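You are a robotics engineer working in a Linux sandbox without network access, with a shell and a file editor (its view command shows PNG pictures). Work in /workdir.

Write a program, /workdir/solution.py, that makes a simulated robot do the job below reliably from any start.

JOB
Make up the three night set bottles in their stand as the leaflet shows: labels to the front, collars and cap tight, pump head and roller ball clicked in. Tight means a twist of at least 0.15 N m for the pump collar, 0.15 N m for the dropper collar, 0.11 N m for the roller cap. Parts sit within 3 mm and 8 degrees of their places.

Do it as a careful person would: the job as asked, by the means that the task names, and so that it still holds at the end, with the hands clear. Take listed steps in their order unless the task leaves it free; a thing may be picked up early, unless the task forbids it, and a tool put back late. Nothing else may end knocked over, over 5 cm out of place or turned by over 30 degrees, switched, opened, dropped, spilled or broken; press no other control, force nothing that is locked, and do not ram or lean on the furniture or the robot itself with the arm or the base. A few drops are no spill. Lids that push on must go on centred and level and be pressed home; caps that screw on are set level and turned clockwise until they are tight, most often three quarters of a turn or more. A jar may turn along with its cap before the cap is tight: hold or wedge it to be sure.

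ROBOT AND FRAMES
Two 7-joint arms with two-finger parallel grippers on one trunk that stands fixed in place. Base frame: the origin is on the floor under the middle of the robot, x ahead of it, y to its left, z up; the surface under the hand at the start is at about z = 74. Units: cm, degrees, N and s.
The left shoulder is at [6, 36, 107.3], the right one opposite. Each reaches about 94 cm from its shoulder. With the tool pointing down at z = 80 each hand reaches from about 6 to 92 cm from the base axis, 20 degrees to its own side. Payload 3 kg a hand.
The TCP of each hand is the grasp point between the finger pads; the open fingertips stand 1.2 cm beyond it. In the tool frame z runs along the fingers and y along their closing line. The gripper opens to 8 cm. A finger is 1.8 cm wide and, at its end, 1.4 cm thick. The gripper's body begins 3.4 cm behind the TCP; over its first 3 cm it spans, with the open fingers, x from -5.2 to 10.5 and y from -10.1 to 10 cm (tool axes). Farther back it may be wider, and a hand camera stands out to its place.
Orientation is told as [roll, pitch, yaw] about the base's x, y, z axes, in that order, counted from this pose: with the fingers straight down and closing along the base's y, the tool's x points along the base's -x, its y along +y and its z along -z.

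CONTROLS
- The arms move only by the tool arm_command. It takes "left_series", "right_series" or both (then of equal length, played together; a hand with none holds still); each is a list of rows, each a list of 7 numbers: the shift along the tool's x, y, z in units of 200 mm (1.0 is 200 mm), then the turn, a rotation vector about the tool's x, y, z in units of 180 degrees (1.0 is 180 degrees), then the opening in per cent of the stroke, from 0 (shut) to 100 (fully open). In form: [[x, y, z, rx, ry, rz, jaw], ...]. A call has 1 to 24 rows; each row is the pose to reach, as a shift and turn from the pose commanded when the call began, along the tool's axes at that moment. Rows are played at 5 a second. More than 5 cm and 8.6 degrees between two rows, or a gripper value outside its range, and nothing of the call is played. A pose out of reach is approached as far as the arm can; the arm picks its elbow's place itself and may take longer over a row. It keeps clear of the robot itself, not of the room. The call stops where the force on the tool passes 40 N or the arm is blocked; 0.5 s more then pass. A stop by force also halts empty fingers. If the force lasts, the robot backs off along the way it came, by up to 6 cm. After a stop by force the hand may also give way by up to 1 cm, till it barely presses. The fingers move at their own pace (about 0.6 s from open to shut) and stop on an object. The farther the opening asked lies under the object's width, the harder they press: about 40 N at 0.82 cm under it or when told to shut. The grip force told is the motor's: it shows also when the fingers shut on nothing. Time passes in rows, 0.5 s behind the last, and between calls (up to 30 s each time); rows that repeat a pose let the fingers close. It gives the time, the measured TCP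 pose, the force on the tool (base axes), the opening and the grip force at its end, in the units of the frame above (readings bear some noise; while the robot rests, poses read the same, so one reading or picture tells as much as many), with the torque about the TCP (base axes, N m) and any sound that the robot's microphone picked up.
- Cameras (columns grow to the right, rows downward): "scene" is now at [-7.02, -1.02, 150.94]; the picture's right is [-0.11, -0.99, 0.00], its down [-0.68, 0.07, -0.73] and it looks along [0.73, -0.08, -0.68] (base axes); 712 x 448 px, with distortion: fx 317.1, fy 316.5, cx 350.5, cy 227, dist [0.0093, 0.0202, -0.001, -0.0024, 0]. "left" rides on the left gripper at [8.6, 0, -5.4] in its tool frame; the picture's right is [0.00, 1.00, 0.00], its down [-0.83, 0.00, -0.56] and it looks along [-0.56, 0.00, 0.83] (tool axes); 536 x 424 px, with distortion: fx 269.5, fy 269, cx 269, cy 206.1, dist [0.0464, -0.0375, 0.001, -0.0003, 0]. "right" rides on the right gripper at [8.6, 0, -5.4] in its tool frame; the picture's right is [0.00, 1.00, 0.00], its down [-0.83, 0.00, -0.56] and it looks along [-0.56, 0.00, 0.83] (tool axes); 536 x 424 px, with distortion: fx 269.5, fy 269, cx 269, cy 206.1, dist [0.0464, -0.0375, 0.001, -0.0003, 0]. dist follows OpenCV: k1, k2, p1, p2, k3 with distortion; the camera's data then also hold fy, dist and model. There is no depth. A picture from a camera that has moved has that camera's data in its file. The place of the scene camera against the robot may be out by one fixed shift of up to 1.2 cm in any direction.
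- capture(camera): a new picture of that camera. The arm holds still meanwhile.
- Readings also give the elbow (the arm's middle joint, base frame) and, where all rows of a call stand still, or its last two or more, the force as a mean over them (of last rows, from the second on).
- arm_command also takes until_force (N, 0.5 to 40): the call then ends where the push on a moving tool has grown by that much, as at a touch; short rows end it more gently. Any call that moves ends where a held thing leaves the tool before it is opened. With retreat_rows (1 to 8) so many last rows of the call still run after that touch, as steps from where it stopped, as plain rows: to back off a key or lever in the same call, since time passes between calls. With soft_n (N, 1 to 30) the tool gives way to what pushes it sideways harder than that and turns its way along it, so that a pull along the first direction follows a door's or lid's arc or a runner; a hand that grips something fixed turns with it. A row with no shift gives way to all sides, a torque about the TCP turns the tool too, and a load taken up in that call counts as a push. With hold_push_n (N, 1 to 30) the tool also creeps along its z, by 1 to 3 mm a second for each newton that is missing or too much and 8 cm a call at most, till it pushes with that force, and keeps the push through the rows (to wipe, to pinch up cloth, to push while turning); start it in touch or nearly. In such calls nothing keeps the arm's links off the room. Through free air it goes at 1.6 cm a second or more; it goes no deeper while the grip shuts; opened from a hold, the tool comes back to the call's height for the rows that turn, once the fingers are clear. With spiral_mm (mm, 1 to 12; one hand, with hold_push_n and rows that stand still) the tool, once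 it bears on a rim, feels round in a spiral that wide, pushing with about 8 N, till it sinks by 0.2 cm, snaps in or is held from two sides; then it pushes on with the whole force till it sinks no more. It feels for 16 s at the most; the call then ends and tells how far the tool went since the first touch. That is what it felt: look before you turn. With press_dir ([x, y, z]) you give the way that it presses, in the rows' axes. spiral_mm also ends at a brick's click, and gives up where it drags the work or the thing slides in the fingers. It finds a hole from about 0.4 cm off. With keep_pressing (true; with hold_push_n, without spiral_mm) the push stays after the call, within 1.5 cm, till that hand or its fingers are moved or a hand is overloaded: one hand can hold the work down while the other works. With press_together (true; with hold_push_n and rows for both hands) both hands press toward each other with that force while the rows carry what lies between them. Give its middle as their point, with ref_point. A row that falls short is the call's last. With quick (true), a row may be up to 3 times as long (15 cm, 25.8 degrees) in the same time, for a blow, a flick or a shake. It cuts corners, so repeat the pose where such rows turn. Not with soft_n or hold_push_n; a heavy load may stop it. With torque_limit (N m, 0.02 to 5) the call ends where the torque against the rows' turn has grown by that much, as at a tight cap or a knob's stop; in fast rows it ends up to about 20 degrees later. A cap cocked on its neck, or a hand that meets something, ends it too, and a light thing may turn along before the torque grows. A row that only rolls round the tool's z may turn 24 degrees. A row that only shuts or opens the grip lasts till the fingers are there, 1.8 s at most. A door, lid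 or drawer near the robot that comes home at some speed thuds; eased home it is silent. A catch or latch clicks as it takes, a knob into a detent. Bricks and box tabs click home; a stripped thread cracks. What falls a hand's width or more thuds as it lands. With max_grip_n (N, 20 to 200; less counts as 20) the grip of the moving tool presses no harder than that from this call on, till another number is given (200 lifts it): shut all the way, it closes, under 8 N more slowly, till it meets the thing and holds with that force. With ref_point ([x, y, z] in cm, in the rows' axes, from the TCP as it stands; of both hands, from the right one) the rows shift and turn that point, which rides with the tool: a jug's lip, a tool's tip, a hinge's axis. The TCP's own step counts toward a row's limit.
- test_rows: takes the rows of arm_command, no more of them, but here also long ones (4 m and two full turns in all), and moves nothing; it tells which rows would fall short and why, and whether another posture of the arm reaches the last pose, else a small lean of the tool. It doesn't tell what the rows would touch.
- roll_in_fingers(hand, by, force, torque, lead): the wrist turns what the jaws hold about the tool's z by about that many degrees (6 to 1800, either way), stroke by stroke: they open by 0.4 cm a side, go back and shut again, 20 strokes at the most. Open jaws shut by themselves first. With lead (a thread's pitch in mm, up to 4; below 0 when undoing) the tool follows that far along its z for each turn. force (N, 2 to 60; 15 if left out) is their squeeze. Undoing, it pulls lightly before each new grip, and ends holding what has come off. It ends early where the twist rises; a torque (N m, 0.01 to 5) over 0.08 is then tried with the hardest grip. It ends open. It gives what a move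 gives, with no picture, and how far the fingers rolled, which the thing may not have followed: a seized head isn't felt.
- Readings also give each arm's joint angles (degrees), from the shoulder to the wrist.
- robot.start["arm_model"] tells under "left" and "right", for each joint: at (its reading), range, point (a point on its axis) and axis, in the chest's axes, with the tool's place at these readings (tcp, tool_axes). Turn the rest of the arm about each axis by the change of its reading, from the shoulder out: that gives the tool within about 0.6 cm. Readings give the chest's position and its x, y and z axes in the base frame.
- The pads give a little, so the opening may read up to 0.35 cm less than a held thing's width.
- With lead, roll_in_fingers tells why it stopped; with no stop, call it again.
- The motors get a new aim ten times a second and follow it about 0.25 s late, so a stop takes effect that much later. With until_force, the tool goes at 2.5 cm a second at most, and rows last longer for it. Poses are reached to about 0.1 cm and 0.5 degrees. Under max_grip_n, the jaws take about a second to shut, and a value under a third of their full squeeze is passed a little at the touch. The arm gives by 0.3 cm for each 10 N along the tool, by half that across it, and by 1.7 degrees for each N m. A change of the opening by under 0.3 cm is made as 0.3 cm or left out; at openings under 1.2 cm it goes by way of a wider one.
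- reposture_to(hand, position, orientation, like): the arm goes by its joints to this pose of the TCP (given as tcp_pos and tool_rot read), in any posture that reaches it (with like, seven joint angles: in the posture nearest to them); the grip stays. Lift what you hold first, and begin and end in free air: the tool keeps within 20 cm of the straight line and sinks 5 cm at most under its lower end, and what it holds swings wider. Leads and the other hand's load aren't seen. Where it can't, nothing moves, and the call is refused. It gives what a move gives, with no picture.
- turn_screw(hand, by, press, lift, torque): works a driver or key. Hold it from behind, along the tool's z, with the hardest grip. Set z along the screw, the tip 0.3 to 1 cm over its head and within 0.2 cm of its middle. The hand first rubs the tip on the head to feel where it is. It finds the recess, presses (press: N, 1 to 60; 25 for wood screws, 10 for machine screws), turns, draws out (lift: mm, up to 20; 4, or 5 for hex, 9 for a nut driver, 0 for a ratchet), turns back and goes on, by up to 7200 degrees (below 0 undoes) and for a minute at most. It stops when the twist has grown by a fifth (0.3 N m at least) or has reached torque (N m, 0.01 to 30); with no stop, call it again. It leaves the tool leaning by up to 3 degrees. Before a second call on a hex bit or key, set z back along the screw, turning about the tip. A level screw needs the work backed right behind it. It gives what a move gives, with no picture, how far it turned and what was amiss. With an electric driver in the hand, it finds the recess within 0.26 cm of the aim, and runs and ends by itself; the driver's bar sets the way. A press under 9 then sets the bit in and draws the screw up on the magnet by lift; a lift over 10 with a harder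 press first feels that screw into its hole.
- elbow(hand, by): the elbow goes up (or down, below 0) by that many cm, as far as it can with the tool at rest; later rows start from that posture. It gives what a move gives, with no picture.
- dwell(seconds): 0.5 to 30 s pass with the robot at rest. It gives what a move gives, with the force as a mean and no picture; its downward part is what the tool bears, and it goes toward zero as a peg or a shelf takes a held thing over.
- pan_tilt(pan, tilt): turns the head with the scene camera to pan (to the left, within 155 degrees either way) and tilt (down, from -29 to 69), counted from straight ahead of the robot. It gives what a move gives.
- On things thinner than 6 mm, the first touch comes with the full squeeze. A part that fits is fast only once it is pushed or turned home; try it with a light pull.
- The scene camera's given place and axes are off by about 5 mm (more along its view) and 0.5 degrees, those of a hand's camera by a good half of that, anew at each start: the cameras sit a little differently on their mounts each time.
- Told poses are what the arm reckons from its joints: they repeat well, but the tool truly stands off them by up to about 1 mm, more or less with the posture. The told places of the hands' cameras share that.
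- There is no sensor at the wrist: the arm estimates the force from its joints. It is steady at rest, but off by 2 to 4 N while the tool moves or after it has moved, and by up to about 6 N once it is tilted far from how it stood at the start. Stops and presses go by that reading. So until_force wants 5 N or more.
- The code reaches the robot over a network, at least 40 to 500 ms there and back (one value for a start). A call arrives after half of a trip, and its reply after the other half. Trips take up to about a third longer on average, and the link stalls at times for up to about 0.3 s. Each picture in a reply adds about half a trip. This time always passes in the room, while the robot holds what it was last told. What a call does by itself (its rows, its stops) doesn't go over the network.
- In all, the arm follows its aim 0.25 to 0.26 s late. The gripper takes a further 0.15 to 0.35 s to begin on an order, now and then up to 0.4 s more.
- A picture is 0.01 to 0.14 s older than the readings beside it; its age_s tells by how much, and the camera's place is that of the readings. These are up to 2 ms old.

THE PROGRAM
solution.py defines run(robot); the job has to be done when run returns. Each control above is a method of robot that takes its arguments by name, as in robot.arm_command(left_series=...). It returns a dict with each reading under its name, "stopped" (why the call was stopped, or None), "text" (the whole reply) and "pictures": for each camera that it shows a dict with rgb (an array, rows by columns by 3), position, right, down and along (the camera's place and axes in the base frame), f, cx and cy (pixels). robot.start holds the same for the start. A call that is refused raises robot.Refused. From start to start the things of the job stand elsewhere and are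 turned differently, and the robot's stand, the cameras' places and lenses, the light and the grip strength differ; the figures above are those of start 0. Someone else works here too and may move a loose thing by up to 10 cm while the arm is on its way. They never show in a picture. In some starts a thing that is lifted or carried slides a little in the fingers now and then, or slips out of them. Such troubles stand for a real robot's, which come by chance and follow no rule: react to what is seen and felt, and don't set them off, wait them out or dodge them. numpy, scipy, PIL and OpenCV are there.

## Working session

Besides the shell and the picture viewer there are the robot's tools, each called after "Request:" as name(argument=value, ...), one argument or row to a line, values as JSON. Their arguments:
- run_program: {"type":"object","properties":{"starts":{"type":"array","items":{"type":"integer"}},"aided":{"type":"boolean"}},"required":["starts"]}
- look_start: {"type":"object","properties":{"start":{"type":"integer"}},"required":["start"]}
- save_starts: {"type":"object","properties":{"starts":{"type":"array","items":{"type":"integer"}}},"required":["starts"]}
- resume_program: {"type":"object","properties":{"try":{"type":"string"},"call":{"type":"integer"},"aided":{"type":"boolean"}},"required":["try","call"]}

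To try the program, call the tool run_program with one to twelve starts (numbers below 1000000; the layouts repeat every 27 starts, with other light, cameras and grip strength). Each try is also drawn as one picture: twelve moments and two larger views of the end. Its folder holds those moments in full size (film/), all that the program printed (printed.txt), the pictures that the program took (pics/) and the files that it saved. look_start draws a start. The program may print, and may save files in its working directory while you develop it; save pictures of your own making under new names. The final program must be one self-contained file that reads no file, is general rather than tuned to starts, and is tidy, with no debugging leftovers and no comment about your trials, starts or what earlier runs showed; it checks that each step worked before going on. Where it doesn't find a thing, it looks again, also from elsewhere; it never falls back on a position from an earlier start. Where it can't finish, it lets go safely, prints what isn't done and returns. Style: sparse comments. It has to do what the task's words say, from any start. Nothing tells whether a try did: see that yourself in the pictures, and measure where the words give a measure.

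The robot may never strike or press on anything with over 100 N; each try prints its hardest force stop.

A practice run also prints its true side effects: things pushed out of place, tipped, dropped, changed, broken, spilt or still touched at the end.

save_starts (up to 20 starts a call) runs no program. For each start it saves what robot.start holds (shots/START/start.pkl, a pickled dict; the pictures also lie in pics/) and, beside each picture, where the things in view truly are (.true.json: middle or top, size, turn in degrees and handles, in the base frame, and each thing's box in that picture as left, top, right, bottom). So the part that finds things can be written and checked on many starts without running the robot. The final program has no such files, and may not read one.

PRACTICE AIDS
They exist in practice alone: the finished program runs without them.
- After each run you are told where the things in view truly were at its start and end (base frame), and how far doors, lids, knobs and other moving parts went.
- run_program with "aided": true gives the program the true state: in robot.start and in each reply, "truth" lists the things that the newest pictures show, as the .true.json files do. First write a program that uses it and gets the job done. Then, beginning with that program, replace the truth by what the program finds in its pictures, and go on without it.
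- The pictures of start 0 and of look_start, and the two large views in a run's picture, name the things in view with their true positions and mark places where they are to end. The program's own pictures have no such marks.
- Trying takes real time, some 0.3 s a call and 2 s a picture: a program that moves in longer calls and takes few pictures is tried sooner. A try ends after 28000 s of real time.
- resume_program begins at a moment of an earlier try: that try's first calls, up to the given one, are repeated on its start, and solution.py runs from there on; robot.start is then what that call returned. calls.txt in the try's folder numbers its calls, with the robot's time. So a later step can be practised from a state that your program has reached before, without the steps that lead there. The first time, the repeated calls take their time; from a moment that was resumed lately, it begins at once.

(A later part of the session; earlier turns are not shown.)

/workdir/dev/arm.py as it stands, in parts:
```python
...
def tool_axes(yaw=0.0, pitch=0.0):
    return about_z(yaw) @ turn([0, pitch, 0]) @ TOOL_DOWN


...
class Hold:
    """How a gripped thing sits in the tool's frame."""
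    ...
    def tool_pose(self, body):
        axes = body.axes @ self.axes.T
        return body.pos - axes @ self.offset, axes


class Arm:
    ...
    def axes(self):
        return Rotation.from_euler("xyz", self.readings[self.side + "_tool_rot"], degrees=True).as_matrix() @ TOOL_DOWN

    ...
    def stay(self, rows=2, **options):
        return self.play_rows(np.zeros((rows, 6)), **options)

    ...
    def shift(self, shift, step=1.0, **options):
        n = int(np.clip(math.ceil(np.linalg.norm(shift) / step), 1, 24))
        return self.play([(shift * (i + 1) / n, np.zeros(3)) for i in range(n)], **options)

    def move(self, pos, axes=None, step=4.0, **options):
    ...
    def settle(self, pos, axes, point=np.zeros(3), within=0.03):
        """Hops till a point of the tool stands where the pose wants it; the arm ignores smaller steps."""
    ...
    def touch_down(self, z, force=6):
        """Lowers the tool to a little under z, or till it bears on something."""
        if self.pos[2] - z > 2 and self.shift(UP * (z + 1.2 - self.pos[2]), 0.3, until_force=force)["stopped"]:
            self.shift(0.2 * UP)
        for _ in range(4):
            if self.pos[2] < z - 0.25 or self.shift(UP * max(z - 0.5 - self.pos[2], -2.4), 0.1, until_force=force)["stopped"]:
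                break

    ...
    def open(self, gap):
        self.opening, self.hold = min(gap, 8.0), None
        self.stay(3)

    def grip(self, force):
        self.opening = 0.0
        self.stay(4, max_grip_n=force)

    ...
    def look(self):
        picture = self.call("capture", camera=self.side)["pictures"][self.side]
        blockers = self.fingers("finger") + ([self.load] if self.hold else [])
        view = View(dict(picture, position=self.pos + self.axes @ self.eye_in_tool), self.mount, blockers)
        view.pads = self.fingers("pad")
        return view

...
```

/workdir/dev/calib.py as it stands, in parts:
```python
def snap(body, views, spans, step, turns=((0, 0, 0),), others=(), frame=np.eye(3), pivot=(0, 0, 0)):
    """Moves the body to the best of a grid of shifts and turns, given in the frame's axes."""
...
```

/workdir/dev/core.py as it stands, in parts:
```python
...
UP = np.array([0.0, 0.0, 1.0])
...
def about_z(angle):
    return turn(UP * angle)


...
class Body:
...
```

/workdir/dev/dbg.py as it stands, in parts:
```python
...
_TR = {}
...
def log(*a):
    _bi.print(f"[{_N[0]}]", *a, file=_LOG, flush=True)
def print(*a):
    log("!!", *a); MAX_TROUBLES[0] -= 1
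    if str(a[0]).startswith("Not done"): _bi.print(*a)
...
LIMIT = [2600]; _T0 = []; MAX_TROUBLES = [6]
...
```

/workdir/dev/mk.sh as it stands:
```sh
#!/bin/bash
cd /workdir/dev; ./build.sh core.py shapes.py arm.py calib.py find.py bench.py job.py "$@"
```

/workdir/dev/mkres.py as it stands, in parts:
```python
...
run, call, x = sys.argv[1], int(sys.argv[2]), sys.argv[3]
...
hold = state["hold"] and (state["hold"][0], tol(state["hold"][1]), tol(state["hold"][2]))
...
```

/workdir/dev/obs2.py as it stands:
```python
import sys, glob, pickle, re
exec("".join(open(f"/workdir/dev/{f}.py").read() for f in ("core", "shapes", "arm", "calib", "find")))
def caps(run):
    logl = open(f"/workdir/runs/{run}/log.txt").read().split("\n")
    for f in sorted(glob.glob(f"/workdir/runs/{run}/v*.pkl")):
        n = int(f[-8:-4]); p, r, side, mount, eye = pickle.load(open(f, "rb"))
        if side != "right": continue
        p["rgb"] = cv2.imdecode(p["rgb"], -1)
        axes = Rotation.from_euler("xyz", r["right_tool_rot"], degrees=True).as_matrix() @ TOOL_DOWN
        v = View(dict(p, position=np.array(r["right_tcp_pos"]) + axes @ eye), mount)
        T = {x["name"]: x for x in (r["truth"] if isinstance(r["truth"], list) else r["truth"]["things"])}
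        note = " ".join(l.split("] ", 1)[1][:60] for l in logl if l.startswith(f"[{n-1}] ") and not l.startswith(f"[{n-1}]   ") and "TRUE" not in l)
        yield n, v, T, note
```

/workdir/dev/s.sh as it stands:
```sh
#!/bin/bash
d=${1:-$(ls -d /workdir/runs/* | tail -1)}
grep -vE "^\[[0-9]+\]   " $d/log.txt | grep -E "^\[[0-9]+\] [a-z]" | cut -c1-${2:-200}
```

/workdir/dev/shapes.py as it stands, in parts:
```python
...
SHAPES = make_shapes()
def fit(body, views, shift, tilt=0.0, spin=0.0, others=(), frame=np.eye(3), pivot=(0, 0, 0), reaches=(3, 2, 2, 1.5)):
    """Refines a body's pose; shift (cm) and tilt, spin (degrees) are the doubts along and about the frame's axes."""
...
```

```bash
cd /workdir/dev; cat > a4.py <<'E'
import glob, numpy as np, re
w=lambda x:(x+11.25)%22.5-11.25
rows=[]
for run in sorted(glob.glob('/workdir/runs/080_start*')):
    L=open(run+'/log.txt').read()
    r=np.array([[float(x) for x in m] for m in re.findall(r'feel_collar (\d\.\d+) loose \S+ (\S+) y(\S+) t(\d+) \| (\S+) y(\S+) t(\d+) \| \S+ y(\S+)',L)])
    r=r[(r[:,3]<=2)&(r[:,1]==85.4)]
    rows.append(np.c_[w(r[:,5]-r[:,7]), r[:,0]-np.median(r[:,0]), w(r[:,2]-r[:,7])])
R=np.vstack(rows)
for lo in np.arange(-11.25,11,2.5):
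    m=(R[:,0]>=lo)&(R[:,0]<lo+2.5); k=(R[:,2]>=lo)&(R[:,2]<lo+2.5); print(f'{lo+1.25:5.1f} stem n={m.sum():3d} {R[m,1].mean():.3f} ±{R[m,1].std()/np.sqrt(max(m.sum(),1)):.3f} | collar n={k.sum()} {R[k,1].mean():.3f}')
E
python3 a4.py; ls -t *.py | head -20 | tr '\n' ' '; cat obs.py obs3.py | cut -c1-250
```

```text
-10.0 stem n=  7 0.019 ±0.012 | collar n=46 0.017
 -7.5 stem n= 23 0.016 ±0.008 | collar n=38 0.015
 -5.0 stem n= 67 0.004 ±0.004 | collar n=34 0.012
 -2.5 stem n= 46 0.006 ±0.006 | collar n=27 0.004
  0.0 stem n=114 0.005 ±0.003 | collar n=38 0.007
  2.5 stem n= 45 0.021 ±0.007 | collar n=23 0.005
  5.0 stem n=  4 0.015 ±0.010 | collar n=33 0.006
  7.5 stem n=  4 0.018 ±0.010 | collar n=40 0.001
 10.0 stem n=  4 0.023 ±0.005 | collar n=35 0.006
a4.py a3.py res.py x15.py dbg.py job.py x14.py x13.py x12.py x11.py x10.py a2.py a1.py x9.py find.py t22.py t23.py off.py arm.py x8.py """obs.py RUN [lo hi]: collar/stem height over the bottle from the right camera's captures"""
import sys, glob, pickle, re
src = "".join(open(f"/workdir/dev/{f}.py").read() for f in ("core", "shapes", "arm", "calib", "find"))
exec(src)
run = sys.argv[1]; lo, hi = (int(sys.argv[2]), int(sys.argv[3])) if len(sys.argv) > 3 else (0, 9999)
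logl = open(f"/workdir/runs/{run}/log.txt").read().split("\n")
for f in sorted(glob.glob(f"/workdir/runs/{run}/v*.pkl")):
    n = int(f[-8:-4])
    if not lo <= n <= hi: continue
    p, r, side, mount, eye = pickle.load(open(f, "rb"))
    if side != "right": continue
    p["rgb"] = cv2.imdecode(p["rgb"], -1)
    axes = Rotation.from_euler("xyz", r["right_tool_rot"], degrees=True).as_matrix() @ TOOL_DOWN
    v = View(dict(p, position=np.array(r["right_tcp_pos"]) + axes @ eye), mount)
    T = {x["name"]: x for x in (r["truth"] if isinstance(r["truth"], list) else r["truth"]["things"])}
    bt = T["lotion bottle"]
    b = Body(SHAPES["lotion bottle"], np.r_[bt["centre"][:2], 74.8], about_z(bt["yaw"]))
    name = "pump collar" if "pump collar" in T and T["pump collar"]["centre"][2] > 82 else "pump stem"
    ct = T[name]
    c = Body(SHAPES[name], np.array(ct["centre"]) - UP * (.9 if name == "pump collar" else -2.6), np.eye(3))
    snap(b, [v], (.3, .3, .3), .06, others=[c]); s1 = fit(b, [v], .2, 3, 2, [c], pivot=(0, 0, 8))
    top = b.world((0, 0, 10)); c.pos[:2] = top[:2]
    snap(c, [v], (0, .2, .3), .04); s2 = fit(c, [v], (.05, .2, .2), 3, 0, [b], pivot=(0, 0, .9))
    rel = (c.world((0, 0, .9 * (name == "pump collar"))) - top) @ b.axes
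    note = [l for l in logl if l.startswith(f"[{n-1}] ") and not l.startswith(f"[{n-1}]   ") and "TRUE" not in l]
    st = T.get("pump stem", {})
    print(n, f"h {rel[2]:.3f} xy {rel[:2].round(2)} cz {c.world((0,0,.9))[2]:.3f} bt {(b.axes[:2,2]*57.3).round(1)} ct {(c.axes[:2,2]*57.3).round(1)} sh {s1:.2f} {s2:.2f} | true {ct['centre'][2]} {ct['foot_top_z']} stem {st.get('centre',[0,0,0])[2]} 
exec(open('/workdir/dev/obs2.py').read())
S=Shape(); S.rod(1.6,0,1.75,rims=(False,False),step=.08); S.ring(1.6,0,n=96)
for n,v,T,note in caps(sys.argv[1]):
    ct=T['pump collar']
    c=Body(S,np.array([ct['centre'][0],ct['centre'][1],84.5]),np.eye(3))
    snap(c,[v],(0,.4,.4),.04); s2=fit(c,[v],(.01,.2,.2),3,0,pivot=(0,0,.9),reaches=(2,1.5,1.5,1))
    print(n,note[:45],f"z {c.world((0,0,.9))[2]-.09:.3f} tilt {(c.axes[:2,2]*57.3).round(1)} {s2:.2f}",ct['centre'][2],ct['foot_top_z'],f"y{ct['yaw']} stem",T['pump stem']['centre'][2],T['pump stem']['yaw'],T['pump stem']['tilt'])
```

```bash
cd /workdir/dev
cat > x16.py <<'E'
def experiment(job):
    LIMIT[0] = 1300
    a, b = job.arms
    def T(): return " ".join(f"{_TR[n]['centre']} y{_TR[n]['yaw']} t{_TR[n]['tilt']} |" for n in ("pump stem", "lotion bottle"))
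    def S(tag): a.look(); log(tag, T(), a.sounds); a.sounds = ""
    H = np.array([73.5, 10.56, 84.8]); A = tool_axes(-4.5); P = H + 2.5 * UP
    rng = np.random.default_rng(2)
    for h in [7, 8] * 8 + [10] * 10 + [12] * 10 + [15] * 10 + [20] * 6:
        h += rng.uniform(-.15, .15)
        a.opening = 2.2; a.move(P + .3 * UP, A, 2); a.settle(P, A, within=.05); a.grip(20)
        body = Body(SHAPES["pump stem"], np.r_[a.pos[:2], 85.68], np.eye(3)); a.hold = Hold("pump stem", body, a.pos, a.axes)
        a.move(a.pos + h * UP, a.axes, 3)
        v = a.look(); body = a.load; frame = tool_axes(a.yaw); pivot = (a.pos - body.pos) @ body.axes
        snap(body, [v], (0, 0, 0), .06, [(0, t, 0) for t in (-4, -2, 0, 2, 4)], frame=frame, pivot=pivot)
        s = fit(body, [v], (.05, .03, .05), (.3, 3), .3, frame=frame, pivot=pivot)
        lean = np.degrees(body.axes[:2, 2]); a.hold = Hold("pump stem", body, a.pos, a.axes)
        goal = Body(body.shape, np.r_[H[:2], 85.68 + h], about_z(body.yaw)); pos, axes = a.hold.tool_pose(goal)
        a.move(pos, axes, 1); a.settle(pos, axes, a.hold.offset - a.hold.axes @ (3 * UP), within=.04)
        a.hold = None; a.opening = 2.2; a.stay(2); a.move(P + UP * 3, A, 4); S(f"drop {h:.1f} lean {lean} {s:.2f}")
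        t = _TR["pump stem"]
        if t["centre"][2] > 83.5 or t["tilt"] > 8: break
        if t["centre"][2] < 83.05:
            a.call("dwell", seconds=3); S("wait")
            a.opening = 1.5; a.move(P + .8 * UP, A, 1); a.touch_down(85.8); S("touch"); a.shift(-.6 * UP, .2); a.stay(5); S(f"press {a.force}")
            a.shift(2 * UP); S("off"); a.call("dwell", seconds=5); S("wait")
            z = _TR["pump stem"]["centre"][2]
            if z < 83.05:
                a.opening = 2.2; Q = P + (z - 83.1) * UP; a.move(Q + .3 * UP, A, 1); a.settle(Q, A, within=.05); a.grip(20); a.shift(1.3 * UP, .2); S("pulled"); a.shift((z - 83.1 + 1.3) * -UP, .2); a.open(2.2); S("back")
                if _TR["pump stem"]["centre"][2] < 83.05: break
E
python3 mkres.py 080_start3 173 x16.py
```

```text
['lotion bottle', 'serum bottle', 'eye gel bottle'] pump stem
```

Request:
resume_program(
  try="080_start3",
  call=173,
  aided=true,
)

```text
start 3: the program ran to its end; ended at 325 s after 20 calls; force stops 0; side effects: none; picture: runs/082_start3/film.png
truly, at the start (base frame, cm): bottle stand middle [72.9, 4.2, 75.4], turned -94.0 degrees; lotion bottle middle [76.0, 34.5, 79.4], turned -76.0 degrees; serum bottle middle [77.2, -14.7, 78.4], turned -104.0 degrees; eye gel bottle middle [76.0, 24.0, 78.0], turned -102.0 degrees; pump stem middle [76.5, 41.0, 79.8], turned -90.0 degrees; dropper pipette middle [79.5, -31.5, 79.2], turned -84.0 degrees; pump collar middle [69.0, 37.0, 75.3], turned -90.0 degrees; pump head middle [69.2, 27.8, 75.3], turned -20.0 degrees; dropper collar middle [70.6, -18.9, 75.3], turned -84.0 degrees; roller ball middle [72.6, -32.3, 75.7], turned -84.0 degrees; roller cap middle [75.2, -24.5, 76.0], turned -84.0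 degrees; left serum tray middle [73.0, 31.5, 78.2], turned -90.0 degrees; right serum tray middle [75.0, -22.5, 77.3], turned -84.0 degrees
truly, at the end (base frame, cm): bottle stand middle [72.8, 4.2, 75.4], turned -95.0 degrees; lotion bottle middle [73.4, 10.6, 79.8], turned -94.0 degrees; serum bottle middle [72.8, 4.2, 78.8], turned -95.0 degrees; eye gel bottle middle [72.3, -1.8, 78.4], turned -95.0 degrees; pump stem middle [73.7, 10.3, 85.2], turned -107.0 degrees; dropper pipette middle [79.5, -31.5, 79.2], turned -84.0 degrees; pump collar middle [69.0, 37.0, 75.3], turned -90.0 degrees; pump head middle [69.2, 27.8, 75.3], turned -20.0 degrees; dropper collar middle [70.6, -18.9, 75.3], turned -84.0 degrees; roller ball middle [72.6, -32.3, 75.7], turned -84.0 degrees; roller cap middle [75.2, -24.5, 76.0], turned -84.0 degrees; left serum tray middle [73.0, 31.5, 78.2], turned -90.0 degrees; night set leaflet middle [105.0, 15.0, 87.3], turned -88.0 degrees; right serum tray middle [75.0, -22.5, 77.3], turned -84.0 degrees
```

```bash
cd /workdir; dev/s.sh "" 150
```

```text
[11] drop 6.9 lean [0.37 0.19] 0.44 [73.5, 10.6, 83.1] y-116.0 t2 | [73.4, 10.6, 79.8] y-94.0 t0 | 
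[20] drop 7.9 lean [-2.98 -0.  ] 0.57 [73.7, 10.3, 85.2] y-107.0 t25 | [73.4, 10.6, 79.8] y-94.0 t0 | 
```

```bash
cd /workdir; ls dev; wc dev/*.py
```

```text
a1.py
a2.py
a3.py
a4.py
arm.py
bench.py
build.sh
calib.py
core.py
data.py
dbg.py
dims.pkl
exp1.py
exp2.py
exp3.py
exp4.py
exp5.py
exp6.py
exp7.py
exp8.py
find.py
fitdims.py
fl.sh
head5.py
head6.py
job.py
lg.sh
lib0.py
lv.py
mk.sh
mkres.py
mont.py
mounts.pkl
obs.py
obs2.py
obs3.py
off.py
old
r069.npy
r069.pkl
res.py
s.sh
shapes.py
shp.py
sl.sh
t1.py
t10.py
t11.py
t12.py
t13.py
t14.py
t15.py
t16.py
t17.py
t18.py
t19.py
t2.py
t20.py
t21.py
t22.py
t23.py
t3.py
t4.py
t5.py
t6.py
t7.py
t8.py
t9.py
tr.py
x1.py
x10.py
x11.py
x12.py
x13.py
x14.py
x15.py
x16.py
x2.py
x3.py
x4.py
x5.py
x6.py
x7.py
x8.py
x9.py
    17     73    876 dev/a1.py
    26    114   2144 dev/a2.py
    24     89   1532 dev/a3.py
    11     56    710 dev/a4.py
   197   1059   9079 dev/arm.py
   285   1629  14346 dev/bench.py
    48    318   2187 dev/calib.py
   345   2029  16142 dev/core.py
    34    119   2186 dev/data.py
   100    780   6210 dev/dbg.py
   103    865   5824 dev/exp1.py
    41    297   2178 dev/exp2.py
   149   1153   8101 dev/exp3.py
   141   1374   9987 dev/exp4.py
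   133   1293   9514 dev/exp5.py
   126    940   6803 dev/exp6.py
   140   1302   9757 dev/exp7.py
    22    128    963 dev/exp8.py
    77    520   3977 dev/find.py
    43    218   2592 dev/fitdims.py
   117   1160   8568 dev/head5.py
   131   1244   9319 dev/head6.py
   355   1678  15529 dev/job.py
    26    100   1472 dev/lib0.py
    11     37    918 dev/lv.py
    37    265   2134 dev/mkres.py
    18     57   1116 dev/mont.py
    27    270   2084 dev/obs.py
    13     99    909 dev/obs2.py
     7     22    582 dev/obs3.py
    33    133   2039 dev/off.py
    19    556   6844 dev/res.py
   137   1027   7350 dev/shapes.py
    45     86   2521 dev/shp.py
    13     27    398 dev/t1.py
    16     37    944 dev/t10.py
    11     22    715 dev/t11.py
    34    160   2532 dev/t12.py
     7     17    609 dev/t13.py
    10     30    719 dev/t14.py
     9     27    706 dev/t15.py
    22     76   1505 dev/t16.py
    10     36    555 dev/t17.py
    55    200   2856 dev/t18.py
    12     44    783 dev/t19.py
    32    124   1698 dev/t2.py
     9     40    660 dev/t20.py
     6     18    246 dev/t21.py
    27    147   1582 dev/t22.py
    25     93   1394 dev/t23.py
    26    124   1539 dev/t3.py
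    12     30    570 dev/t4.py
    41    185   2304 dev/t5.py
     8     22    361 dev/t6.py
    25    123   1630 dev/t7.py
    16     42   1056 dev/t8.py
    10     41    669 dev/t9.py
     8     63    486 dev/tr.py
    38    290   2002 dev/x1.py
    10     91    652 dev/x10.py
    20    196   1382 dev/x11.py
    20    175   1262 dev/x12.py
    17    157   1182 dev/x13.py
    10     91    629 dev/x14.py
    19    144   1015 dev/x15.py
    29    313   2197 dev/x16.py
    37    296   1862 dev/x2.py
    38    294   2003 dev/x3.py
    36    323   2149 dev/x4.py
    41    378   2605 dev/x5.py
    46    422   2746 dev/x6.py
    35    291   1990 dev/x7.py
    25    177   1323 dev/x8.py
    45    464   3242 dev/x9.py
  3948  26920 231251 total
```

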